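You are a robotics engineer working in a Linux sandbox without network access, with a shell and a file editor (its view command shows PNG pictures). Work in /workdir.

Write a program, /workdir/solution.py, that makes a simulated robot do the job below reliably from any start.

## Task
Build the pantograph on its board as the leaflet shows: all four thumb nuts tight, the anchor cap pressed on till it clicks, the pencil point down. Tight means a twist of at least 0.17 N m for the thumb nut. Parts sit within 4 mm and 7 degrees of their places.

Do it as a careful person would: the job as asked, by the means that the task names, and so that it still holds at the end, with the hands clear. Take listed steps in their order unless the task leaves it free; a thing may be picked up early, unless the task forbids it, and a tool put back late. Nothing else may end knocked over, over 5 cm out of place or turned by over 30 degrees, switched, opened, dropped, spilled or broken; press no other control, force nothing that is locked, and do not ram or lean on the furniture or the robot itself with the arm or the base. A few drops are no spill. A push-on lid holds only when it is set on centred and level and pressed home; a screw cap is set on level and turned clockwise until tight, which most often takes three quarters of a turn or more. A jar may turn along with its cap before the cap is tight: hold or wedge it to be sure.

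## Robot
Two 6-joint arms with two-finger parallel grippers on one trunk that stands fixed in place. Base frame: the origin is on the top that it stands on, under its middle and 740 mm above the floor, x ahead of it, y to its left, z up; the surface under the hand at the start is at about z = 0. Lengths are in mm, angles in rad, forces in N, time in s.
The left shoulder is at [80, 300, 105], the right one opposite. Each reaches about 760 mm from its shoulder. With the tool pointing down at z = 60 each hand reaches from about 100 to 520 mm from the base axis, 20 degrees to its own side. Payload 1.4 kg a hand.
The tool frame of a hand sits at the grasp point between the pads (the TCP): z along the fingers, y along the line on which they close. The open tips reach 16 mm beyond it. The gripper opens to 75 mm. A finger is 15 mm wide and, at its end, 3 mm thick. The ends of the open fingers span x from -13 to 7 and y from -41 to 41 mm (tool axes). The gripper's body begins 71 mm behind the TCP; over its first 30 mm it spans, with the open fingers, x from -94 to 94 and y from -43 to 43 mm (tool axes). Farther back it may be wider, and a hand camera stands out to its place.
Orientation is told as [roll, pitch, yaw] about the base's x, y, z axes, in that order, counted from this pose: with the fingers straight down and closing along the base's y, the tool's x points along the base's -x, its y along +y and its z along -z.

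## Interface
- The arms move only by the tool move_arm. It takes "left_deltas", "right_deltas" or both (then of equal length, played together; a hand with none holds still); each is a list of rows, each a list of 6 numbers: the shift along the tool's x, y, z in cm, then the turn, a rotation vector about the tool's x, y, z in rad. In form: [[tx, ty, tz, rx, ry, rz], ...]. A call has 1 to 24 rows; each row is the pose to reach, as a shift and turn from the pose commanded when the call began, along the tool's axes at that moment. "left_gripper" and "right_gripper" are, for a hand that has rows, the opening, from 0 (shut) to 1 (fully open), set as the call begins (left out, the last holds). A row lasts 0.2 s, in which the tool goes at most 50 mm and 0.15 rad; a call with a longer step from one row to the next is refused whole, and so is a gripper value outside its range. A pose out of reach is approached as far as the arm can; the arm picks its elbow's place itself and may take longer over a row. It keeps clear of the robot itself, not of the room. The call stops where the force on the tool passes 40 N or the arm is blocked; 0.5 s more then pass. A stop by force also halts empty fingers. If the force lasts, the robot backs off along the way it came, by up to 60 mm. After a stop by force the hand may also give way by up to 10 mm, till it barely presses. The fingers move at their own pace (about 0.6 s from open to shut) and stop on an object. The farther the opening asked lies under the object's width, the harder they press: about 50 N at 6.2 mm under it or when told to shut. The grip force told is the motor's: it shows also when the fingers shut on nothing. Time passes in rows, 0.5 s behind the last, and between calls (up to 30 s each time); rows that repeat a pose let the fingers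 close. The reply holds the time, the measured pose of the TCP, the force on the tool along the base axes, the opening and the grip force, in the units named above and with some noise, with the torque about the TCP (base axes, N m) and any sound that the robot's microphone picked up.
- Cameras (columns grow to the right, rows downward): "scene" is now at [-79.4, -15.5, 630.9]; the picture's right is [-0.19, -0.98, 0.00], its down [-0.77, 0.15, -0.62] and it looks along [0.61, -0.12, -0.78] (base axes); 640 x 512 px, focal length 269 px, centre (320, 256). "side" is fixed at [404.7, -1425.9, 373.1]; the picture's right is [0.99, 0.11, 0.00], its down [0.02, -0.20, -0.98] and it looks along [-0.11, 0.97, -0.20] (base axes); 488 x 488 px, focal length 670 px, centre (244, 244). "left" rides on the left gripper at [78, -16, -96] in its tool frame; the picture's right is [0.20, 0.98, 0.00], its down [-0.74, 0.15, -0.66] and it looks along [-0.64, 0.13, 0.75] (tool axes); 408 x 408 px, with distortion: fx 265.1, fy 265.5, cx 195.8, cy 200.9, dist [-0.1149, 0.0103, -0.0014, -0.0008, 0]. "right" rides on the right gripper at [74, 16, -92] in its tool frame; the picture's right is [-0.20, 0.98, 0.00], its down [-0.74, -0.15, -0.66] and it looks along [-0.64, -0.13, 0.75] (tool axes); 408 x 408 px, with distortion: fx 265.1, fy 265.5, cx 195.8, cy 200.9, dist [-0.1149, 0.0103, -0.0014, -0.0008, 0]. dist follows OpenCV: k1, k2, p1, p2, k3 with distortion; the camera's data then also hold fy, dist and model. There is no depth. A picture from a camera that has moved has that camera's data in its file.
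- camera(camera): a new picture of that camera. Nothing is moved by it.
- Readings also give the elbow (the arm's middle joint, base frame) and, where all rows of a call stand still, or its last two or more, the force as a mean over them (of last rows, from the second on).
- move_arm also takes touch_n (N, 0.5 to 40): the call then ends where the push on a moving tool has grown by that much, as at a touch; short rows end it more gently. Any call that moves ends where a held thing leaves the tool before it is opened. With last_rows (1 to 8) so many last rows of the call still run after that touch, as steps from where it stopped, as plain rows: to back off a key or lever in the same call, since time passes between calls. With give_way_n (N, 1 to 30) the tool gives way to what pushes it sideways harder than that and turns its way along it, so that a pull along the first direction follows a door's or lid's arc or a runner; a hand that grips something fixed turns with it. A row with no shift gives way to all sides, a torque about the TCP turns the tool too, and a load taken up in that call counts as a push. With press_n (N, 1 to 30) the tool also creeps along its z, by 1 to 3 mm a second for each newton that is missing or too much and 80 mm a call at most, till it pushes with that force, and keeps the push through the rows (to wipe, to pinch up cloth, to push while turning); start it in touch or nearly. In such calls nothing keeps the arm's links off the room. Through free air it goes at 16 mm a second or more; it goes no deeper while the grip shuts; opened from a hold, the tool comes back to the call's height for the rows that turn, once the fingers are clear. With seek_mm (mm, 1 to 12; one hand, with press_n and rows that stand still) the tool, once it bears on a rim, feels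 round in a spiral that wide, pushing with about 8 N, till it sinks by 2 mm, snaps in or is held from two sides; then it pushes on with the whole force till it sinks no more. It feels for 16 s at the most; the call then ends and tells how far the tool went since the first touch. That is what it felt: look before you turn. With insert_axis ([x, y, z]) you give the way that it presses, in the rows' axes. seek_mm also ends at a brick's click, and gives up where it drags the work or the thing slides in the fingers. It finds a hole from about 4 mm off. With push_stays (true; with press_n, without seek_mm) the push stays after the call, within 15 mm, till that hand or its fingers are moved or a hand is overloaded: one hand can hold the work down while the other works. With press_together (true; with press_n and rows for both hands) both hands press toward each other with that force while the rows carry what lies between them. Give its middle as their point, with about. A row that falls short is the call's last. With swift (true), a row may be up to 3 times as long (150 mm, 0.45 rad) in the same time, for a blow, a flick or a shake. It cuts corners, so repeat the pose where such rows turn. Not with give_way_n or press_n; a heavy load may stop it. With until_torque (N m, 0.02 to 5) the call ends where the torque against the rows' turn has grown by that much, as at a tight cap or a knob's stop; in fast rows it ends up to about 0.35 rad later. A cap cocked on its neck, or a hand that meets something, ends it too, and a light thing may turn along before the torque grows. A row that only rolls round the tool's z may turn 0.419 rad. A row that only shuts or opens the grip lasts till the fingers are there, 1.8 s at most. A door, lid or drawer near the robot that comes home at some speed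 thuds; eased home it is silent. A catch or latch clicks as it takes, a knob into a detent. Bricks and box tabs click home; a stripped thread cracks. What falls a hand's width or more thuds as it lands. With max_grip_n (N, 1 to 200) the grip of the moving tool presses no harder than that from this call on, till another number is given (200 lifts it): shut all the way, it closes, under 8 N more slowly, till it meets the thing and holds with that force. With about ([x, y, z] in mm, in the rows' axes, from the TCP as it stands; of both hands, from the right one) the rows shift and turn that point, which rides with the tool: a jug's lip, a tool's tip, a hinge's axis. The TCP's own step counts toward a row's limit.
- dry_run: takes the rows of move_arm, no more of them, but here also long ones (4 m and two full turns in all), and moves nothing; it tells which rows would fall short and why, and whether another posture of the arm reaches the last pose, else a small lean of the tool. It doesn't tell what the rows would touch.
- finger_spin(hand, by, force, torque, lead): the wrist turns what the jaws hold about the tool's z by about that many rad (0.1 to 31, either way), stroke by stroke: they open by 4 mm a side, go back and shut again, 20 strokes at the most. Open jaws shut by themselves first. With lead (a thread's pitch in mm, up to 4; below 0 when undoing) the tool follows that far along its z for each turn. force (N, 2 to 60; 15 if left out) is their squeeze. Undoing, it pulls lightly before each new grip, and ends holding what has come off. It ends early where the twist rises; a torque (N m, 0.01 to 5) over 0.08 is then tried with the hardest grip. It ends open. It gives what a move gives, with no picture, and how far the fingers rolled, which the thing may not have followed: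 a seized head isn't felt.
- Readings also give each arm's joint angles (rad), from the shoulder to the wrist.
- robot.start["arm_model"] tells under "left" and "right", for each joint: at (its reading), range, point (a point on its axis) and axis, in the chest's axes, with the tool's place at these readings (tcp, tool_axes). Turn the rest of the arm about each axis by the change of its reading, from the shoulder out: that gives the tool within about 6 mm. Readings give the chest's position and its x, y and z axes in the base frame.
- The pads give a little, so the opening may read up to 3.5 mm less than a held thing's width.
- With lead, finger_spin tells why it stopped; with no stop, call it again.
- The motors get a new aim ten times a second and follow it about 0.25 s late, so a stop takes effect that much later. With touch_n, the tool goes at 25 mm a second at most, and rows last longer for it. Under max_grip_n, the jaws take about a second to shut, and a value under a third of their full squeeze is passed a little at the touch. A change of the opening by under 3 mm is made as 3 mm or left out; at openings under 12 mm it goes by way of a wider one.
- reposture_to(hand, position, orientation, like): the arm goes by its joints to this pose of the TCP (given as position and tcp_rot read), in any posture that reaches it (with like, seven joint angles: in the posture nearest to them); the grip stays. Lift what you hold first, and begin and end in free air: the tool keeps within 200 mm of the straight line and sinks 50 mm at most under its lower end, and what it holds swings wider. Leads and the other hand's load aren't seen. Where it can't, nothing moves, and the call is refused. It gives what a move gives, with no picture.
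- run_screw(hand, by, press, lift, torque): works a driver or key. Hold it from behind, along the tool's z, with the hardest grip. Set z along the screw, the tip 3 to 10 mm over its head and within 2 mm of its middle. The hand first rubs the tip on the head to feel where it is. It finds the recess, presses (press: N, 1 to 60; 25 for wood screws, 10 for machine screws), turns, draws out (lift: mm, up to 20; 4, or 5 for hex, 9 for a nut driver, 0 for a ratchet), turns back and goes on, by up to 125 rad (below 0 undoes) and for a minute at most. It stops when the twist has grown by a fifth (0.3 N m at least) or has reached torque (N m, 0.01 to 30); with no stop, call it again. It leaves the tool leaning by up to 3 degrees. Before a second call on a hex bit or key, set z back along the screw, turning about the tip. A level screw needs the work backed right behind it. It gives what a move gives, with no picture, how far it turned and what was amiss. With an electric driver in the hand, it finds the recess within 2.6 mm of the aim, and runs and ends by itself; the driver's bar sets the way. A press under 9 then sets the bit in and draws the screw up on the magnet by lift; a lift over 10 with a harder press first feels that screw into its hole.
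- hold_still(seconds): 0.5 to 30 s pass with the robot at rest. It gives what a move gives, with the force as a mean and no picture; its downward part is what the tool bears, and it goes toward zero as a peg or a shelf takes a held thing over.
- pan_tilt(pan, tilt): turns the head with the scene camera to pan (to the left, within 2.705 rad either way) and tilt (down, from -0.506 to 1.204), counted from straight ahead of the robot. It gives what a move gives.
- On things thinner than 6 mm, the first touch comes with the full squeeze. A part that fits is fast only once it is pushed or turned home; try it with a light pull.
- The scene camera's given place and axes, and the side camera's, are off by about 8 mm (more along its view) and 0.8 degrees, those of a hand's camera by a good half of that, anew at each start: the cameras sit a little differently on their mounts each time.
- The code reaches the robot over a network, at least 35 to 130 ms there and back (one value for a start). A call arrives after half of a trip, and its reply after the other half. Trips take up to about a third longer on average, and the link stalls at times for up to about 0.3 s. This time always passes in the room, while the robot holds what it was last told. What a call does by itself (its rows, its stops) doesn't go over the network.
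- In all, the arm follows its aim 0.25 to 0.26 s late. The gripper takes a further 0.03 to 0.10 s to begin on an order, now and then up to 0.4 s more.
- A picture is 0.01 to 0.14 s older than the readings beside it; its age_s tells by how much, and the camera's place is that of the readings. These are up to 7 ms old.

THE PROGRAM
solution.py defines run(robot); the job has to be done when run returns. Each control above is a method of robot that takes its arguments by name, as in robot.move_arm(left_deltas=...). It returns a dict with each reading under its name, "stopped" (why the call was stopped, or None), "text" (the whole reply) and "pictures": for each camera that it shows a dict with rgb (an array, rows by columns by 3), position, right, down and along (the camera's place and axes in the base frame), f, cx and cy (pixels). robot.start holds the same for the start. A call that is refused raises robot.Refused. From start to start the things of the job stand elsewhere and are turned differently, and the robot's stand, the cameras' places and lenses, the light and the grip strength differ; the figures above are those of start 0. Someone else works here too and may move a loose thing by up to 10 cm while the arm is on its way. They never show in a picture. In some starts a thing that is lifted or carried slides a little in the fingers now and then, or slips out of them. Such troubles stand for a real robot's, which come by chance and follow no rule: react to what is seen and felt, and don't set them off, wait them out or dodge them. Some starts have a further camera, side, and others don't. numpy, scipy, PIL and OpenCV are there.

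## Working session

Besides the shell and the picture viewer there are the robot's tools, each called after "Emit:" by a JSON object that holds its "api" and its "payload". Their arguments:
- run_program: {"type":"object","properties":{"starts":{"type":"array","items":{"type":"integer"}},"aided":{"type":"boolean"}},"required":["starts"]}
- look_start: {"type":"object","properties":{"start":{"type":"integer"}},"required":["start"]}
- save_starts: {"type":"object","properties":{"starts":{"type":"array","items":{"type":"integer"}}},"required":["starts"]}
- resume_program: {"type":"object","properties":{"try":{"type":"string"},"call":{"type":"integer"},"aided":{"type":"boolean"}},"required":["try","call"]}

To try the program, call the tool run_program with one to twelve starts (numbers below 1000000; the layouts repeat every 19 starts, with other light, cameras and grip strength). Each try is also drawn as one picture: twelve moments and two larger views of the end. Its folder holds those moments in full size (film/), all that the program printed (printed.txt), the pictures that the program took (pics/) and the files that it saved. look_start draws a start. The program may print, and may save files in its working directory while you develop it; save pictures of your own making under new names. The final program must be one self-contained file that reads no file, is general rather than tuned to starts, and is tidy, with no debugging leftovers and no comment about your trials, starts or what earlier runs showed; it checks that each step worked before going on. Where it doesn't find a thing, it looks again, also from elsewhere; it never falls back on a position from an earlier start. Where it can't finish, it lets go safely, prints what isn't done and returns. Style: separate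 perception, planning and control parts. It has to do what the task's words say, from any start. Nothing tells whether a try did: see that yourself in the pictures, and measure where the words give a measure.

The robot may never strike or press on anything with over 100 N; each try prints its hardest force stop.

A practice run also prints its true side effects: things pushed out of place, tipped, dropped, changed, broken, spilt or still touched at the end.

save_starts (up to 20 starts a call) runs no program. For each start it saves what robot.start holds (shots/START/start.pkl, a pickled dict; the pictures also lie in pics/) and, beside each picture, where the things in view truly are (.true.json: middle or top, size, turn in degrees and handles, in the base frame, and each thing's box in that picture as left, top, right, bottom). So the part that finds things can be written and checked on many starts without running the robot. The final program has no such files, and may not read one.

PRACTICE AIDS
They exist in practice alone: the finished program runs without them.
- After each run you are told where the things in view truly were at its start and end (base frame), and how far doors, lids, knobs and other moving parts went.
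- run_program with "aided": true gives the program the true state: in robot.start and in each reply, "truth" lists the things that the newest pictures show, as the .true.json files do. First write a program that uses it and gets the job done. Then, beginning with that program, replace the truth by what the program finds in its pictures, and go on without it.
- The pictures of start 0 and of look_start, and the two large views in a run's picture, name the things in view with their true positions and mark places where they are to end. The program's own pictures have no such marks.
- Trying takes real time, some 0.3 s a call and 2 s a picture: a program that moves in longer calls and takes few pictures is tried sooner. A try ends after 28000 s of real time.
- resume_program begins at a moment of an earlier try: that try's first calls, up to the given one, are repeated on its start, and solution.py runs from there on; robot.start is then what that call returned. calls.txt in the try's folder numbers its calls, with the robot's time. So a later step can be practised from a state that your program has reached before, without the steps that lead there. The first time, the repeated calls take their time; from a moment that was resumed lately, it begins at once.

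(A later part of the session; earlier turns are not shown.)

```bash
cd /workdir; ls; wc -l src/*; cat build.sh; cat res.sh; cat src/a_geometry.py src/b_shapes.py
```

```text
build.sh
dev
exp
old
pics
res.sh
runs
shots
solution.py
src
start0
tmp
      0 src/__pycache__
    157 src/a_geometry.py
    222 src/b_shapes.py
    179 src/c_world.py
    232 src/d_tracking.py
    268 src/e_finding.py
    212 src/f_bench.py
    223 src/g_planning.py
    248 src/h_control.py
    328 src/i_skills.py
    144 src/j_job.py
   2213 total
#!/bin/bash
# build.sh [experiment file] : development build with logging; build.sh final : the tidy program
cd /workdir
if [ "$1" = final ]; then cat src/[a-y]_*.py | grep -v '# DEV$' > solution.py
else cat src/[a-y]_*.py dev/hooks.py $1 > solution.py; fi
python -c "import ast;ast.parse(open('/workdir/solution.py').read())" && wc -l solution.py
#!/bin/bash
# res.sh RUN_S CALL [steps end] : build a program that resumes from a checkpoint
cd /workdir
cat > exp/res.py <<X
def run(robot):
    robot = Counting(robot)
    bench = restore(robot, '/workdir/runs/${1/_/_start}/state$2.pkl')
    try:
        work(bench, bench.steps[:${3:-99}])
    except Setback as s:
        tell('STOP', s)
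    checkpoint(bench)
X
./build.sh exp/res.py
"""Builds the pantograph of the leaflet with two soft-jointed arms and their hand cameras.

Lengths are in mm and angles in rad. A pose is a 4x4 matrix; a twist is a shift and a rotation vector.
"""
import functools
import itertools

import cv2
import numpy as np
from scipy.optimize import lsq_linear
from scipy.spatial import ConvexHull
from scipy.spatial.transform import Rotation

# ======================================================================================================
# Geometry
# ======================================================================================================

X, Y, Z = np.eye(3)
MRAD = 1e-3
DEG = np.pi / 180


def shift(x=0.0, y=0.0, z=0.0):
    pose = np.eye(4)
    pose[:3, 3] = x, y, z
    return pose


def turn(vector):
    pose = np.eye(4)
    pose[:3, :3] = cv2.Rodrigues(np.array(vector, float))[0]
    return pose


def pose_of(twist):
    return shift(*twist[:3]) @ turn(twist[3:])


def twist_of(pose):
    return np.r_[pose[:3, 3], Rotation.from_matrix(pose[:3, :3]).as_rotvec()]


def inverse(pose):
    back = np.eye(4)
    back[:3, :3] = pose[:3, :3].T
    back[:3, 3] = -pose[:3, 3] @ pose[:3, :3]
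    return back


def carry(pose, points):
    return np.asarray(points, float) @ pose[:3, :3].T + pose[:3, 3]


def place_of(pose):
    return pose[:3, 3].copy()


def yaw_of(pose):
    return np.arctan2(pose[1, 0], pose[0, 0])


def adjoint(pose):
    """Takes a twist from the pose's own axes to those that the pose is given in."""
    rotation = pose[:3, :3]
    return np.block([[rotation, np.cross(pose[:3, 3], rotation.T).T], [np.zeros((3, 3)), rotation]])


def unit(vectors):
    return vectors / (np.linalg.norm(vectors, axis=-1, keepdims=True) + 1e-12)


def wrap(angle, period=2 * np.pi):
    return (angle + period / 2) % period - period / 2


def tilt_of(pose):
    return np.arccos(np.clip(pose[2, 2], -1, 1))


def about(point, pose):
    """The same movement as the pose, made about this point."""
    return shift(*point) @ pose @ shift(*-np.asarray(point))


def apart(a, b):
    """The distance between two points as seen from above."""
    return np.linalg.norm((np.asarray(a)[..., :2] - np.asarray(b)[..., :2]), axis=-1)


def spread(*sigmas):
    return np.diag(np.square(np.array(sigmas, float)))


# ======================================================================================================
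# Kinematics. Joints: base, shoulder, elbow, wrist pitch, wrist side, roll; at zero the upper arm is
# upright and the tool points down.
# ======================================================================================================

HANDS = ('left', 'right')
SIDE = {'left': 1, 'right': -1}
DOWN = np.diag([-1.0, 1.0, -1.0, 1.0])
JOINT_AXES = (Z, Y, Y, Y, X, Z)
LINKS = ((20, 0, 0), (0, 0, 264.05), (245, 0, 59.95), (0, 0, -73.95), (0, 0, 0), (-44, 0, -166.3))
JOINT_LOW = np.array([-2.5, -1.5, -1.536, -3.1, -1.53, -2.059])
JOINT_HIGH = np.array([2.5, 2.05, 1.483, -0.035, 1.53, 2.059])
STRAIGHT_ELBOW = -0.9


def arm_base(hand):
    return np.array([60.0, 300.0 * SIDE[hand], 105.0])


def links(hand, joints):
    """The pose of each link at its joint, and last that of the flange."""
    pose = shift(*arm_base(hand))
    for angle, axis, link in zip(joints, JOINT_AXES, LINKS):
        pose = pose @ turn(axis * angle)
        yield pose
        pose = pose @ shift(*link)
    yield pose


def forward(hand, joints):
    """The tool's pose, and each joint's axis as a twist in the base frame (6x6)."""
    poses, screws = list(links(hand, joints)), []
    for pose, axis in zip(poses, JOINT_AXES):
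        (x, y, z), (a, b, c) = pose[:3, 3], pose[:3, :3] @ axis
        screws.append((y * c - z * b, z * a - x * c, x * b - y * a, a, b, c))
    return poses[-1] @ DOWN, np.array(screws).T


def joints_for(hand, tools):
    """The joint angles for poses of the tool; beyond reach, those of the arm stretched toward it."""
    flange = tools @ DOWN
    x, y, z = np.moveaxis(flange[..., :3, 3] - flange[..., :3, :3] @ LINKS[5] - arm_base(hand), -1, 0)
    base = np.arctan2(y, x)
    cos, sin = np.cos(base)[..., None], np.sin(base)[..., None]
    ahead, across = cos * flange[..., 0, :] + sin * flange[..., 1, :], cos * flange[..., 1, :] - sin * flange[..., 0, :]
    pitch = np.arctan2(ahead[..., 2], flange[..., 2, 2])
    out, up = np.hypot(x, y) - LINKS[0][0] - LINKS[3][2] * np.sin(pitch), z - LINKS[3][2] * np.cos(pitch)
    upper, fore, span = LINKS[1][2], np.linalg.norm(LINKS[2]), np.hypot(out, up)
    shoulder = np.arctan2(out, up) - np.arccos(np.clip((upper ** 2 + span ** 2 - fore ** 2) / (2 * upper * span), -1, 1))
    forearm = (np.arctan2(out - upper * np.sin(shoulder), up - upper * np.cos(shoulder))
               - np.arctan2(LINKS[2][0], LINKS[2][2]))
    return np.stack([base, shoulder, forearm - shoulder, pitch - forearm,
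                     -np.arcsin(np.clip(across[..., 2], -1, 1)), np.arctan2(across[..., 0], across[..., 1])], -1)


def joint_margin(joints):
    """How far the joints are from their stops, and the elbow from being nearly straight."""
    return np.minimum(np.minimum(joints - JOINT_LOW, JOINT_HIGH - joints).min(-1), (joints[..., 2] - STRAIGHT_ELBOW) / 2)


def read_pose(reply, hand):
    pose = shift(*reply[hand + '_position'])
    pose[:3, :3] = Rotation.from_euler('xyz', reply[hand + '_tcp_rot']).as_matrix()
    return pose @ DOWN


# ======================================================================================================
# What the things look like: convex solids with a colour each
# ======================================================================================================

# Lightness, redness and yellowness, as logarithms against the grey of the table.
TONES = {
    'table': (0, 0, 0), 'walnut': (0, 0.27, 0.22), 'walnut pocket': (-0.6, 0.27, 0.22), 'ring': (0, 0.72, 0.15),
    'pine': (0.3, 0.12, 0.22), 'pine pocket': (-0.1, 0.14, 0.25), 'beech': (0.25, 0.24, 0.24),
    'hole': (-0.8, 0.25, 0.3), 'brass': (-0.1, 0.22, 0.85), 'black': (-0.9, 0, 0), 'red': (-0.4, 0.85, 0.05),
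    'blue': (-0.3, -0.65, -0.4), 'steel': (0, 0, 0), 'paper': (0.8, 0, 0), 'gripper': (-0.7, 0, 0),
}
MATERIALS = list(TONES)
TONE_TABLE = np.array([TONES[name] for name in MATERIALS], float)
TONE_OF_RGB = np.array([[1 / 3, 1 / 3, 1 / 3], [1, -1, 0], [0, 1, -1]])
TONE_TRUST = np.array([0.3, 1.0, 1.0])

BOARD_TOP = 18.0
POCKET_DEPTH = 7.0
HEAD_HEIGHT, PIVOT_HEIGHT = 18.0, 42.0
SEAT = BOARD_TOP - POCKET_DEPTH + HEAD_HEIGHT
BAR_PITCH, BAR_WIDTH, BAR_THICKNESS = 95.0, 22.0, 8.0
NUT_RADIUS, NUT_HEIGHT, NUT_COLLAR = 12.5, 14.0, 5.0
CAP_RADIUS, CAP_HEIGHT = 9.0, 18.0
PENCIL_RADIUS, PENCIL_LENGTH = 5.5, 80.0
ANCHOR_TOP = 46.0
RAIL_TOP = 26.0

# The joints of the linkage on the board: x runs along its long side to the right, y away from the robot.
HALF = BAR_PITCH / np.sqrt(2)
SITES = {'left': (-HALF, 5), 'top': (0, 5 + HALF), 'right': (HALF, 5), 'tracer': (0, 5 - HALF),
         'anchor': (-2 * HALF, 5 - HALF), 'pencil': (2 * HALF, 5 - HALF)}
JOINT_SITES = ('left', 'top', 'right', 'tracer')
TRAY_POCKETS = [(x, 5) for x in (-84, -28, 28, 84)]
TRAY_PEGS = [(x, -70) for x in (-84, -28, 28, 84)] + [(-28, 76)]
TUBE_SITE, TUBE_FLOOR, TUBE_TOP = (28, 76), 4.0, 40.0


class Solid:
    """A convex solid, with points along its edges. weight tells how well its outline can be measured."""

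    def __init__(self, vertices, material, step=2.0, weight=1.0, flat=False):
        self.vertices = np.array(vertices, float)
        self.material, self.weight, self.flat = MATERIALS.index(material), weight, flat
        hull = ConvexHull(self.vertices)
        self.planes = hull.equations[np.unique(hull.equations.round(3) + 0.0, axis=0, return_index=True)[1]]
        self.middle = (self.vertices.min(0) + self.vertices.max(0)) / 2
        self.radius = np.linalg.norm(self.vertices - self.middle, axis=1).max()
        rows = []
        for face, neighbours in enumerate(hull.neighbors):
            for corner, other in enumerate(neighbours):
                first, second = hull.equations[[face, other], :3]
                if other > face and first @ second < 1 - 1e-7:
                    a, b = self.vertices[np.delete(hull.simplices[face], corner)]
                    length = np.linalg.norm(b - a)
                    count = max(1, round(length / step)) if length > 0.3 else 0
                    rows += [(a + (b - a) * (k + 0.5) / count, (b - a) / length, first, second) for k in range(count)]
        self.edges = np.array(rows)
        self.triangles = self.vertices[hull.simplices]


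def skin_of(solids, step):
    """Points all over the solids, about a step apart."""
    points = []
    for a, b, c in np.vstack([solid.triangles for solid in solids]):
        count = int(max(np.linalg.norm([b - a, c - a, c - b], axis=1)) / step * 1.5) + 1
        points += [a + (b - a) * i / count + (c - a) * j / count for i in range(count + 1) for j in range(count + 1 - i)]
    points = np.array(points)[np.unique(np.round(np.array(points) / step), axis=0, return_index=True)[1]]
    return np.vstack([points] + [solid.vertices for solid in solids])


def ring(radius, z, sides=24, at=(0, 0), phase=0.0):
    angles = phase + np.arange(sides) * 2 * np.pi / sides
    return np.c_[at[0] + radius * np.cos(angles), at[1] + radius * np.sin(angles), np.full(sides, z)]


def lathe(profile, material, sides=24, at=(0, 0), phase=0.0, **options):
    return Solid(np.vstack([ring(radius, z, sides, at, phase) for radius, z in profile]), material, **options)


def spot(radius, z, material, sides=16, at=(0, 0), phase=0.0, layer=1, **options):
    """A mark on a flat face."""
    return lathe([(radius, z - 0.03 * layer), (radius, z + 0.03 * layer)], material, sides, at, phase, flat=True,
                 **options)


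def box(xs, ys, zs, material, **options):
    return Solid(list(itertools.product(xs, ys, zs)), material, **options)


def hex_pocket(at, material):
    return spot(10.1, BOARD_TOP, material, 6, at, 30 * DEG, layer=3, weight=0)


def board_solids():
    tracer, anchor = SITES['tracer'], SITES['anchor']
    return [box((-165.2, 165.2), (-105.2, 105.2), (0, BOARD_TOP), 'walnut', step=7),
            box((94.0, 160.6), (-99.5, -28.95), (BOARD_TOP - 0.1, BOARD_TOP + 0.1), 'paper', step=7, flat=True),
            spot(17.1, BOARD_TOP, 'ring', 32, tracer, step=4), spot(13.45, BOARD_TOP, 'walnut', 32, tracer, layer=2, step=4),
            lathe([(13.3, BOARD_TOP), (13.3, 19.5), (8.5, 24)], 'brass', 24, anchor, weight=0),
            lathe([(9, 24), (9, SEAT)], 'brass', 24, anchor, weight=0),
            lathe([(2.9, SEAT), (2.9, ANCHOR_TOP - 1.5), (2, ANCHOR_TOP)], 'brass', 12, anchor, weight=0),
            *[hex_pocket(SITES[site], 'walnut pocket') for site in JOINT_SITES]]


def tray_solids():
    """The board that the small parts come on."""
    return [box((-120, 120), (-110, 110), (0, BOARD_TOP), 'pine', step=7),
            lathe([(9.5, BOARD_TOP), (9.5, TUBE_TOP)], 'pine', 12, TUBE_SITE, weight=0),
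            *[lathe([(2.5, BOARD_TOP), (2.5, 24)], 'pine', 6, site, weight=0) for site in TRAY_PEGS],
            *[hex_pocket(site, 'pine pocket') for site in TRAY_POCKETS]]


def rack_solids():
    """The board that the bars come on."""
    return [box((-120, 120), (-110, 110), (0, BOARD_TOP), 'pine', step=7),
            *[box((x - 4, x + 4), (-100, 100), (BOARD_TOP, RAIL_TOP), 'pine', step=7, weight=0) for x in (-35, 35)]]


def leaflet_solids():
    """It leans back on its lower edge."""
    return [Solid([(x, y + thickness, z) for x in (-210, 210) for y, z in ((0, 0), (143, 265)) for thickness in (0, 3)],
                  'paper', step=12)]


def stand_solids():
    """The head's mast and the arms' feet with their plates."""
    feet = [arm_base(hand)[:2] for hand in HANDS]
    return [lathe([(70, 0), (70, 60)], 'gripper', 12, (-30, 0), step=50, weight=0),
            lathe([(40, 0), (40, 400)], 'gripper', 12, (-50, 0), step=50, weight=0),
            *[lathe([(72, 0), (72, 150)], 'gripper', 12, foot, step=50, weight=0) for foot in feet],
            *[box((x - 42, x + 42), (y - 150, y + 150), (0, 6), 'gripper', step=50, weight=0) for x, y in feet]]


def pivot_solids(material):
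    return [lathe([(9.15, 0.1), (9.15, HEAD_HEIGHT - 0.4)], material, 6, phase=30 * DEG),
            lathe([(2.9, HEAD_HEIGHT - 1), (2.9, PIVOT_HEIGHT - 12)], 'steel', 12, weight=0),
            lathe([(2.9, PIVOT_HEIGHT - 12), (2.9, PIVOT_HEIGHT - 1), (2.2, PIVOT_HEIGHT)], 'steel', 12, weight=0.4)]


def nut_solids():
    """A disc on a narrow collar."""
    return [lathe([(12.1, NUT_COLLAR), (12.1, NUT_HEIGHT)], 'brass', 32),
            lathe([(6, 0), (6, NUT_COLLAR)], 'brass', 16),
            spot(2.4, NUT_HEIGHT, 'hole', 12), spot(2.4, 0, 'hole', 12)]


def cap_solids():
    return [lathe([(8.7, 0), (8.7, 15), (6.2, 16.8), (2, CAP_HEIGHT)], 'blue'), spot(3.0, 0, 'hole', 12, weight=0.5)]


def pencil_solids():
    return [lathe([(5.2, 12), (5.2, PENCIL_LENGTH - 1), (4.2, PENCIL_LENGTH)], 'black', step=3),
            lathe([(0.5, 0), (5.2, 12)], 'beech', 12, weight=0),
            lathe([(5.3, 61), (5.3, 64)], 'brass', 24, weight=0.5)]


def bar_solids(holes, socket=None):
    ends = [min(holes), max(holes) if socket is None else socket]
    solids = [Solid(np.vstack([ring(BAR_WIDTH / 2, z, 20, (x, 0), 9 * DEG) for x in ends for z in (0, BAR_THICKNESS)]),
                    'beech', step=4)]
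    solids += [spot(3.7, z, 'hole', at=(x, 0)) for x in holes for z in (0, BAR_THICKNESS)]
    if socket is not None:
        solids += [lathe([(10.5, BAR_THICKNESS), (10.5, 22)], 'brass', at=(socket, 0), step=3),
                   spot(6.0, 22, 'hole', at=(socket, 0), weight=0)]
    return solids


# Four sections of a finger from its tip up, in tool axes with the jaws shut.
FINGER = np.array([[(6.5, 0, 13.85), (6.5, 2.6, 13.85), (-5.8, 0, 13.85), (-5.8, 1.5, 13.85)],
                   [(6.8, 0.66, -13.4), (6.8, 7.3, -13.4), (-33.4, 0.7, -19.05), (-33.4, 6, -19.05)],
                   [(6.9, 2.5, -45.4), (6.9, 20.6, -45.4), (-74.3, 1.55, -42.6), (-74.3, 23.2, -42.6)],
                   [(8, 2.5, -64), (8, 30, -64), (-76, 1.55, -64), (-76, 33, -64)]])


def finger_solids(side):
    sections = FINGER * [1, side, 1]
    return [Solid(np.vstack(sections[k:k + 2]), 'gripper', step=step, weight=weight)
            for k, step, weight in ((0, 1.5, 1), (1, 3, 1), (2, 8, 0))]


def palm_solids():
    return [box((-94, 8), (-55, 55), (-100, -64), 'gripper', step=10, weight=0)]


def housing_solids():
    """The gripper's body with its camera, and the wrist, for keeping clear."""
    return [box((-94, 96), (-45, 45), (-125, -70), 'gripper', step=50, weight=0),
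            box((-85, 8), (-50, 50), (-85, -62), 'gripper', step=50, weight=0),
            box((-86, -2), (-42, 42), (-250, -125), 'gripper', step=50, weight=0)]


class Kind:
    """What parts of one sort have in common. The first solid is the one that it is known by. turns is how many equal
    ways it can stand (0: round), rests are the tilts in degrees that it stays lying at, and zone tells where it is
    gripped: for a bar the places along it, else from what height to what height."""

    def __init__(self, solids, turns, width, rests, zone):
        self.solids, self.turns, self.width, self.rests, self.zone = solids, turns, width, rests, zone
        self.is_bar = width == BAR_WIDTH
        self.middle = solids[0].middle
        self.colours = list(dict.fromkeys(MATERIALS[solid.material] for solid in solids if solid.weight == 1 and not solid.flat))
        self.skin = skin_of([solid for solid in solids if not solid.flat], 5)
        self.equals = np.array([turn(Z * 2 * np.pi * k / (turns or 24)) for k in range(turns or 24)])

    def lying(self, attitude):
        """The pose with this attitude in which the part touches the plane z = 0 with its middle over the origin."""
        x, y, _ = attitude[:3, :3] @ self.middle
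        return shift(-x, -y, -(self.skin @ attitude[2, :3]).min()) @ attitude


KINDS = {
    'black pivot': Kind(pivot_solids('black'), 6, 6, (0, 90), (HEAD_HEIGHT + 2, None)),
    'tracer pivot': Kind(pivot_solids('red'), 6, 6, (0, 90), (HEAD_HEIGHT + 2, None)),
    'plain long bar': Kind(bar_solids((-95, 0, 95)), 2, BAR_WIDTH, (0,), (0, -18, 18, -55, 55, -72, 72)),
    'socket bar': Kind(bar_solids((-95, 0), 95), 1, BAR_WIDTH, (0,), (18, 0, 55, -18, -55, -70)),
    'short bar': Kind(bar_solids((-47.5, 47.5)), 2, BAR_WIDTH, (0,), (0, -15, 15)),
    'thumb nut': Kind(nut_solids(), 0, 2 * NUT_RADIUS, (0, 90, 180), (3.0, NUT_HEIGHT - 1.8)),
    'anchor cap': Kind(cap_solids(), 0, 2 * CAP_RADIUS, (0, 90), (3.5, CAP_HEIGHT - 2)),
    'pencil': Kind(pencil_solids(), 0, 2 * PENCIL_RADIUS, (90,), (60.0, None)),
}wc: src/__pycache__: Is a directory
```

```bash
cd /workdir; cat src/c_world.py src/d_tracking.py
```

```text
# ======================================================================================================
# The estimate: where everything is, and how each arm errs, in one Kalman filter
# ======================================================================================================

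class Body:
    """A rigid thing. Its pose is counted from its parent: another body, an arm's model or None for the base frame."""

    def __init__(self, name, solids, parent=None, pose=None, slot=None):
        self.name, self.solids, self.parent, self.pose, self.slot = name, solids, parent, pose, slot

    @property
    def known(self):
        return self.pose is not None

    @property
    def kind(self):
        return KINDS[self.name]

    def rides_on(self, other):
        return self.parent is other or (isinstance(self.parent, Body) and self.parent.rides_on(other))


class ArmModel:
    """The true joint angles are the read ones plus an offset, a sag under the arm's weight, a play and a slack
    that is new with every move. The arm's foot is a little off, too."""
    SAG_JOINTS = (1, 2, 3, 4)
    MASSES = {1: 1.2, 2: 1.0, 3: 0.45, 5: 0.8}
    PLAY = np.array([3.5, 1.6, 1.0, 1.2, 2.1, 1.5]) * MRAD
    MEAN = np.r_[np.array([0, 5, 0, 0, 0, 0, 0.8, 0.6, 11, 8]) * MRAD, -PLAY, np.zeros(6), 0, 0, -1.8, 0, -13 * MRAD, 0]
    SIGMA = np.r_[np.array([22, 14, 20, 30, 22, 35, 1, 3, 6, 4] + [0.6] * 6 + [0.9] * 6) * MRAD, 1.2, 1.8, 1.5, 4 * MRAD, 4 * MRAD, 0]
    SLACK, JOINT_TERMS, FOOT = slice(16, 22), slice(0, 22), slice(22, 28)

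    def __init__(self, hand, slot, joints):
        self.hand, self.slot, self.joints = hand, slot, joints
        self.errors, self.play = self.MEAN.copy(), np.zeros(6)
        self.last = None, None

    def gravity(self, joints):
        """The torque of the arm's own weight on each joint, in N m."""
        screws, poses, torque = forward(self.hand, joints)[1], list(links(self.hand, joints)), np.zeros(6)
        for index, mass in self.MASSES.items():
            x, y, _ = carry(poses[index], np.array(LINKS[index]) * 0.5)
            torque[:index + 1] += mass * 9.81e-3 * np.array([0, 0, -1, -y, x, 0]) @ screws[:, :index + 1]
        return torque

    def terms(self, joints, play):
        return np.c_[np.eye(6), np.diag(self.gravity(joints))[:, self.SAG_JOINTS], np.diag(play), np.eye(6)]

    def true_joints(self, joints):
        return joints + self.terms(joints, self.play) @ self.errors[self.JOINT_TERMS]

    def foot(self):
        base = shift(*arm_base(self.hand))
        return base @ pose_of(self.errors[self.FOOT]) @ inverse(base)

    def tool(self, joints=None):
        """Where the tool truly is when the motors read these angles, or their present ones."""
        joints = self.joints if joints is None else joints
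        key = joints.tobytes(), self.play.tobytes(), self.errors.tobytes()
        if key != self.last[0]:
            self.last = key, self.foot() @ forward(self.hand, self.true_joints(joints))[0]
        return self.last[1]

    def sensitivity(self):
        screws = adjoint(self.foot()) @ forward(self.hand, self.true_joints(self.joints))[1]
        return np.c_[screws @ self.terms(self.joints, self.play), adjoint(shift(*arm_base(self.hand)))]

    def joints_to_read(self, tool):
        """What the motors read when the tool truly stands at this pose."""
        true = joints = joints_for(self.hand, inverse(self.foot()) @ tool)
        for _ in range(2):
            joints = joints + true - self.true_joints(joints)
        return joints

    def joints_roughly(self, tools):
        """The same for many poses at once, with the errors of a usual posture."""
        usual = np.array([0, 0.5, 0.2, -0.7, 0, 0])
        return joints_for(self.hand, inverse(self.foot()) @ tools) + usual - self.true_joints(usual)


class World:
    def __init__(self):
        self.covariance = np.zeros((0, 0))
        self.bodies, self.arms = [], {}

    def reserve(self, covariance):
        start, size = len(self.covariance), len(covariance)
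        self.covariance = np.pad(self.covariance, (0, size))
        self.covariance[start:, start:] = covariance
        return slice(start, start + size)

    def add_arm(self, hand, joints):
        self.arms[hand] = ArmModel(hand, self.reserve(np.diag(ArmModel.SIGMA ** 2)), joints)
        return self.arms[hand]

    def add(self, name, solids, parent=None, pose=None, covariance=np.zeros((6, 6))):
        self.bodies.append(Body(name, solids, parent, pose, self.reserve(covariance)))
        return self.bodies[-1]

    def pose(self, body):
        if body is None:
            return np.eye(4)
        return body.tool() if isinstance(body, ArmModel) else self.pose(body.parent) @ body.pose

    def sensitivity(self, body):
        """How the filter's state moves the body, as a twist in the base frame."""
        if body is None:
            return np.zeros((6, len(self.covariance)))
        if isinstance(body, ArmModel):
            matrix = self.sensitivity(None)
            matrix[:, body.slot] = body.sensitivity()
            return matrix
        matrix = self.sensitivity(body.parent)
        matrix[:, body.slot] += adjoint(self.pose(body))
        return matrix

    def between(self, reference, body):
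        """The body's pose from the reference, and how the state moves it along the body's own axes."""
        pose = self.pose(body)
        return (inverse(self.pose(reference)) @ pose,
                adjoint(inverse(pose)) @ (self.sensitivity(body) - self.sensitivity(reference)))

    def put(self, body, parent, pose, covariance):
        """Starts a body's estimate afresh."""
        body.parent, body.pose = parent, pose
        self.covariance[body.slot, :] = self.covariance[:, body.slot] = 0
        self.covariance[body.slot, body.slot] = covariance

    def hand_over(self, body, parent):
        """From now on the body moves with this parent."""
        body.pose, matrix = self.between(parent, body)
        body.parent = parent
        self.covariance[body.slot, :] = matrix @ self.covariance
        self.covariance[:, body.slot] = self.covariance @ matrix.T

    def restate(self, body, change):
        """Takes other axes for a body that looks the same in them."""
        matrix = adjoint(inverse(change))
        body.pose = body.pose @ change
        self.covariance[body.slot, :] = matrix @ self.covariance[body.slot, :]
        self.covariance[:, body.slot] = self.covariance[:, body.slot] @ matrix.T

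    def doubt(self, body, covariance):
        self.covariance[body.slot, body.slot] += covariance

    def arm_moved(self, hand, joints):
        arm = self.arms[hand]
        step = joints - arm.joints
        arm.joints, arm.play = joints, np.clip(arm.play + step / arm.PLAY, -1, 1)
        keep = np.exp(-np.abs(step).sum() - np.minimum(0.04 + np.abs(step) / 0.01, 0.25))
        index = np.arange(arm.slot.start, arm.slot.stop)[arm.SLACK]
        arm.errors[arm.SLACK] *= keep
        self.covariance[index, :] *= keep[:, None]
        self.covariance[:, index] *= keep
        self.covariance[index, index] += (1 - keep ** 2) * arm.SIGMA[arm.SLACK] ** 2

    def fuse(self, reference, body, seen, information, floor):
        """Takes in a measured pose of the body from the reference; information may lack some directions."""
        step = np.zeros(len(self.covariance))
        for _ in range(3):
            expected, matrix = self.between(reference, body)
            cross = self.covariance @ matrix.T
            gain = cross @ np.linalg.solve(np.eye(6) + information @ (matrix @ cross + floor), information)
            change = gain @ (twist_of(inverse(expected) @ seen) + matrix @ step) - step
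            self.nudge(change)
            step += change
            if np.abs(matrix @ change)[3:].max() < 0.01:
                break
        self.covariance -= gain @ cross.T
        self.covariance = (self.covariance + self.covariance.T) / 2

    def nudge(self, change):
        for arm in self.arms.values():
            arm.errors += change[arm.slot]
        for body in self.bodies:
            if body.known and change[body.slot].any():
                body.pose = body.pose @ pose_of(change[body.slot])


# ======================================================================================================
# Perception: fitting a body's outline to a picture
# ======================================================================================================

class View:
    """A picture, with the body of the camera that took it."""

    def __init__(self, world, camera, picture):
        self.world, self.camera = world, camera
        self.info = {key: value for key, value in picture.items() if key != 'rgb'}  # DEV
        self.image = cv2.GaussianBlur(picture['rgb'].astype(np.float32), (0, 0), 0.5) + 10
        self.tones = np.log(self.image) @ TONE_OF_RGB.T.astype(np.float32)
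        self.size = np.array(self.image.shape[1::-1])
        self.focal = np.array([picture['f'], picture.get('fy', picture['f'])])
        self.centre = np.array([picture['cx'], picture['cy']])
        self.distortion = np.array(picture.get('dist', np.zeros(5)), float)
        self.slopes = {}
        self.mask_fingers()

    def mask_fingers(self):
        self.hidden = self.cover([body for body in self.world.bodies if body.name in ('finger', 'palm')
                                  and body.parent is self.camera.parent], 3)

    def project(self, points):
        x, y = np.moveaxis(points[..., :2] / np.maximum(points[..., 2:], 1.0), -1, 0)
        k1, k2, p1, p2, _ = self.distortion
        square = np.minimum(x * x + y * y, 3.0)
        scale = 1 + k1 * square + k2 * square ** 2
        return np.stack([x * scale + 2 * p1 * x * y + p2 * (square + 2 * x * x),
                         y * scale + 2 * p2 * x * y + p1 * (square + 2 * y * y)], -1) * self.focal + self.centre

    def rays(self, pixels):
        flat = cv2.undistortPoints(((pixels - self.centre) / self.focal).reshape(-1, 1, 2), np.eye(3), self.distortion)
        return unit(np.c_[flat[:, 0], np.ones(len(flat))])

    def pose_of(self, body):
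        return inverse(self.world.pose(self.camera)) @ self.world.pose(body)

    def inside(self, pixels, margin=2):
        return ((pixels >= margin) & (pixels <= self.size - 1 - margin)).all(-1)

    def silhouette(self, placed, margin):
        """The pixels that these (solid, pose) pairs take up."""
        mask = np.zeros(self.image.shape[:2], np.uint8)
        for solid, pose in placed:
            points = carry(pose, np.vstack([solid.vertices, solid.edges[:, 0]]))
            if (points[:, 2] > 10).sum() > 2:
                pixels = self.project(points[points[:, 2] > 10]).clip(-3000, 3000)
                cv2.fillConvexPoly(mask, cv2.convexHull((pixels * 8).round().astype(np.int32)), 1, shift=3)
        return cv2.dilate(mask, cv2.getStructuringElement(cv2.MORPH_ELLIPSE, (2 * margin + 1,) * 2)) > 0

    def cover(self, bodies, margin, materials=range(len(MATERIALS))):
        return self.silhouette([(solid, pose) for body in bodies for pose in [self.pose_of(body)] for solid in body.solids
                                if solid.material in materials], margin)

    def cast(self, rays, placed):
        """For each ray the distance, the solid and the material that it meets first among (body, pose) pairs."""
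        camera = self.world.pose(self.camera)
        depth = camera[2, 3] / np.maximum(-rays @ camera[2, :3], 1e-4)
        hit, material = np.zeros(len(rays), np.int64), np.zeros(len(rays), int)
        for body, pose in placed:
            eye, local = place_of(inverse(pose)), rays @ pose[:3, :3]
            for solid in body.solids:
                offset = solid.middle - eye
                near = np.flatnonzero(offset @ offset - np.maximum(local @ offset, 0) ** 2 < solid.radius ** 2)
                if len(near):
                    rate = local[near] @ solid.planes[:, :3].T
                    reach = -(solid.planes[:, :3] @ eye + solid.planes[:, 3]) / np.where(rate == 0, 1e-12, rate)
                    enter, leave = np.where(rate < 0, reach, 0).max(1), np.where(rate >= 0, reach, np.inf).min(1)
                    first = (enter < leave) & (enter < depth[near])
                    near = near[first]
                    depth[near], hit[near], material[near] = enter[first], id(solid), solid.material
        return depth, hit, material

    def slope(self, scale):
        """The step in tone across each pixel, along the columns and the rows, at this scale."""
        if scale not in self.slopes:
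            soft = cv2.GaussianBlur(self.tones, (0, 0), scale)
            gain = 2.5 * np.hypot(scale, 1.0) / 8
            self.slopes[scale] = np.concatenate([cv2.Sobel(soft, -1, 1, 0), cv2.Sobel(soft, -1, 0, 1)], -1) * gain
        return self.slopes[scale]


class Outline:
    """The points of a body's silhouette that a view should show, each with the change of tone across it.
    With whole, what rides on the body counts as a part of it."""

    def __init__(self, view, body, pose, whole=False):
        self.view, self.own = view, body.name == 'finger'
        eye = place_of(inverse(pose))
        members = [(body, np.eye(4))] + [(other, other.pose) for other in view.world.bodies if whole and other.parent is body]
        solids, frames = zip(*[(solid, frame) for member, frame in members for solid in member.solids if solid.weight])
        edges = np.vstack([solid.edges @ frame[:3, :3].T + np.outer([1, 0, 0, 0], place_of(frame))
                           for solid, frame in zip(solids, frames)])
        owner = np.repeat(np.arange(len(solids)), [len(solid.edges) for solid in solids])
        facing = np.einsum('nfk,nk->nf', edges[:, 2:], eye - edges[:, 0]) > 0
        spots = carry(pose, edges[:, 0])
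        keep = (facing[:, 0] != facing[:, 1]) & (spots[:, 2] > 25) & view.inside(view.project(spots), -25)
        edges, owner = edges[keep], owner[keep]
        self.points, self.tangents, self.outward = edges[:, 0], edges[:, 1], edges[:, 2] + edges[:, 3]
        self.weights, self.contrast = np.zeros(0), np.zeros((0, 3))
        if not len(edges):
            return
        pixels, normals = self.trace(pose)
        placed = [(other, pose @ inverse(view.pose_of(body)) @ view.pose_of(other) if other is body or other.rides_on(body)
                   else view.pose_of(other)) for other in view.world.bodies if other.known and other.solids]
        probes = pixels + np.array([-0.6, 0.6, 3.0, -2.2])[:, None, None] * normals
        depth, hit, material = (part.reshape(4, -1) for part in view.cast(view.rays(probes), placed))
        distance = np.linalg.norm(self.points - eye, axis=1)
        flat = np.array([solid.flat for solid in solids])[owner]
        step = TONE_TABLE[material[0]] - TONE_TABLE[material[1]]
        if self.own:
            step[:] = TONES['gripper']
        strength = (step ** 2) @ TONE_TRUST
        contrast = (step * TONE_TRUST) / np.maximum(strength, 0.02)[:, None]
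        stray = np.maximum(*[np.abs(((TONE_TABLE[material[far]] - TONE_TABLE[material[near]]) * contrast).sum(1))
                             for near, far in ((1, 2), (0, 3))])
        keep = ((hit[0] == np.array([id(solid) for solid in solids])[owner]) & (material[0] != material[1])
                & (depth[1] > distance * 0.985) & (stray < 0.45) & (strength > 0.02))
        resting = ~flat & (depth[1] < distance + 1.5)
        weights = np.array([solid.weight for solid in solids])[owner] * np.where(resting | (stray > 0), 0.3, 1.0)
        self.points, self.tangents, self.outward = self.points[keep], self.tangents[keep], self.outward[keep]
        self.weights, self.contrast = weights[keep], contrast[keep]
        self.dev = [solids[k] for k in owner[keep]], resting[keep]  # DEV

    def trace(self, pose):
        """Where the points fall in the picture, and the outward normals there."""
        project = self.view.project
        pixels = project(carry(pose, self.points))
        normals = unit(project(carry(pose, self.points + 0.1 * self.tangents)) - pixels)[:, ::-1] * [1, -1]
        out = project(carry(pose, self.points + 0.1 * self.outward)) - pixels
        return pixels, normals * np.where((normals * out).sum(1) < 0, -1, 1)[:, None]

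    def motion(self, pose):
        """How a twist of the body moves the points in the picture (n x 2 x 6)."""
        project = self.view.project
        pixels = project(carry(pose, self.points))
        along = np.stack([project(carry(pose, self.points + 0.1 * axis)) - pixels for axis in (X, Y, Z)], -1) / 0.1
        return np.concatenate([along, np.cross(self.points[:, None], along)], -1)

    def visible(self, pixels):
        column, row = np.moveaxis(pixels.round().astype(int).clip(0, self.view.size - 1), -1, 0)
        return self.view.inside(pixels) & (self.own | ~self.view.hidden[row, column]), row, column

    def search(self, pose, covariance, random):
        """The pose within the covariance at which the outline meets the picture's edges best, by sampling."""
        subset = random.permutation(len(self.points))[:90]
        values, vectors = np.linalg.eigh(covariance)
        root = vectors * np.sqrt(np.maximum(values, 0))
        pixels, normals = (part[subset] for part in self.trace(pose))
        motion = self.motion(pose)[subset] @ root
        wanted = -(normals[:, :, None] * self.contrast[subset, None]).reshape(-1, 6).astype(np.float32)
        reach = np.sqrt(np.mean(np.sum(motion ** 2, (1, 2))))
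        if reach < 1.5:
            return pose
        rates, axes = np.linalg.eigh(np.einsum('nij,nik->jk', motion, motion) / len(subset))
        draws = np.vstack([np.zeros(6), random.normal(size=(int(np.clip(reach * 120, 300, 3000)), 6))])
        for scale in [scale for scale in (4, 2) if reach > 2.5 * scale] + [1, 1]:
            seen, row, column = self.visible(pixels + np.einsum('nij,kj->kni', motion, draws))
            response = np.einsum('kni,ni->kn', self.view.slope(scale)[row, column], wanted).clip(-0.3, 0.8)
            score = np.where(seen, response, 0.15) @ self.weights[subset] / self.weights[subset].sum()
            best = draws[np.argsort(0.008 * (draws ** 2).sum(1) - score)[:15]]
            jitter = axes * np.minimum(0.5, 0.8 * scale / np.sqrt(np.maximum(rates, 1e-9)))
            draws = np.vstack([best, np.repeat(best, 50, 0) + random.normal(size=(750, 6)) @ jitter.T])
        return pose @ pose_of(root @ best[0])

    def measure(self, pose, reach):
        """For each point whether it is in view, whether an edge lies within reach, and how far outward."""
        pixels, normals = self.trace(pose)
        steps = np.arange(-reach - 2, reach + 2.01, 0.5)
        lines = pixels[:, None] + steps[:, None] * normals[:, None]
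        seen = self.visible(pixels[:, None] + np.array([-2, 0, 2])[:, None] * normals[:, None])[0].all(1)
        profile = np.mean([cv2.remap(self.view.image, (lines + side * normals[:, None, ::-1] * [1, -1]).astype(np.float32),
                                     None, cv2.INTER_LINEAR, borderMode=cv2.BORDER_REPLICATE) for side in (-0.8, 0, 0.8)], 0)
        channels = self.contrast @ TONE_OF_RGB
        inner, outer, steps = profile[:, :-6], profile[:, 6:], steps[3:-3]
        response = np.einsum('nsk,nk->ns', np.log(inner / outer), channels)
        peak = np.argmax(np.minimum(response, 1.5) * (1 - 0.35 * (steps / reach) ** 2) + 0.05 * response, 1)
        index = np.arange(len(peak))
        level = (inner + outer)[index, peak]
        linear = np.einsum('nsk,nk->ns', (profile[:, 1:-5] - profile[:, 5:-1]) / level[:, None], channels)
        close = np.abs(np.arange(len(steps)) - peak[:, None]) <= 2
        top = np.argmax(np.where(close, linear, -np.inf), 1).clip(1, len(steps) - 2)
        before, at, after = (linear[index, top + k] for k in (-1, 0, 1))
        offset = steps[top] + 0.25 * np.clip((before - after) / np.minimum(before - 2 * at + after, -1e-6), -2, 2)
        return seen, seen & (response[index, peak] > 0.22) & (at >= np.maximum(before, after)), offset, normals

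    def fit(self, pose, prior, covariance, reaches):
        """Draws the outline onto the edges; gives the Fit."""
        stiffness = np.zeros((7, 7))
        stiffness[:6, :6] = np.linalg.inv(covariance + spread(*[1e-2] * 3, *[1e-4] * 3))
        stiffness[6, 6] = 1 / 0.25 ** 2
        for reach in reaches:
            seen, found, offset, normals = self.measure(pose, reach)
            rows = np.c_[np.einsum('ni,nij->nj', normals, self.motion(pose)), np.ones(len(offset))]
            weights = self.weights * found / max(1.0, (self.weights * found).sum() / 40)
            pull, step = np.r_[twist_of(inverse(pose) @ prior), 0], np.zeros(7)
            for scale in (reach / 2, reach / 3, reach / 4, reach / 4):
                trust = weights / (1 + ((offset - rows @ step) / scale) ** 2) / (0.15 * reach + 0.1) ** 2
                normal, slope = rows.T @ (rows * trust[:, None]), rows.T @ (trust * offset)
                step = np.linalg.solve(normal + stiffness, slope + stiffness @ pull)
            pose = pose @ pose_of(step[:6])
        good = found & (np.abs(offset - rows @ step) < 0.9)
        share = normal[:6, 6] / (normal[6, 6] + stiffness[6, 6])
        information = normal[:6, :6] - np.outer(share, normal[6, :6])
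        rest = slope[:6] - share * slope[6] - information @ step[:6]
        free = np.linalg.solve(information + spread(*[0.5] * 3, *[20] * 3), rest)
        return Fit(pose, pose @ pose_of(free), information, self.weights @ good, self.weights @ seen)


class Fit:
    """pose heeds the prior, seen only the picture. support and expected are weighted counts of outline points."""

    def __init__(self, pose, seen=None, information=None, support=0.0, expected=0.0):
        self.pose, self.seen, self.information, self.support, self.expected = pose, seen, information, support, expected
        self.quality = support / (expected + 1)
        self.good = support > 8 and self.quality > 0.55


RANDOM = np.random.default_rng(0)


def track(view, body, pose, covariance, whole=False):
    """Fits the body to the picture from a pose in the camera's frame and that pose's covariance."""
    outline = Outline(view, body, pose, whole)
    if len(outline.points) < 6:
        return Fit(pose)
    fit = outline.fit(outline.search(pose, covariance, RANDOM), pose, covariance, (4, 3))
    outline = Outline(view, body, fit.pose, whole)
    return outline.fit(fit.pose, pose, covariance, (3, 2, 2)) if len(outline.points) >= 6 else Fit(pose)
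```

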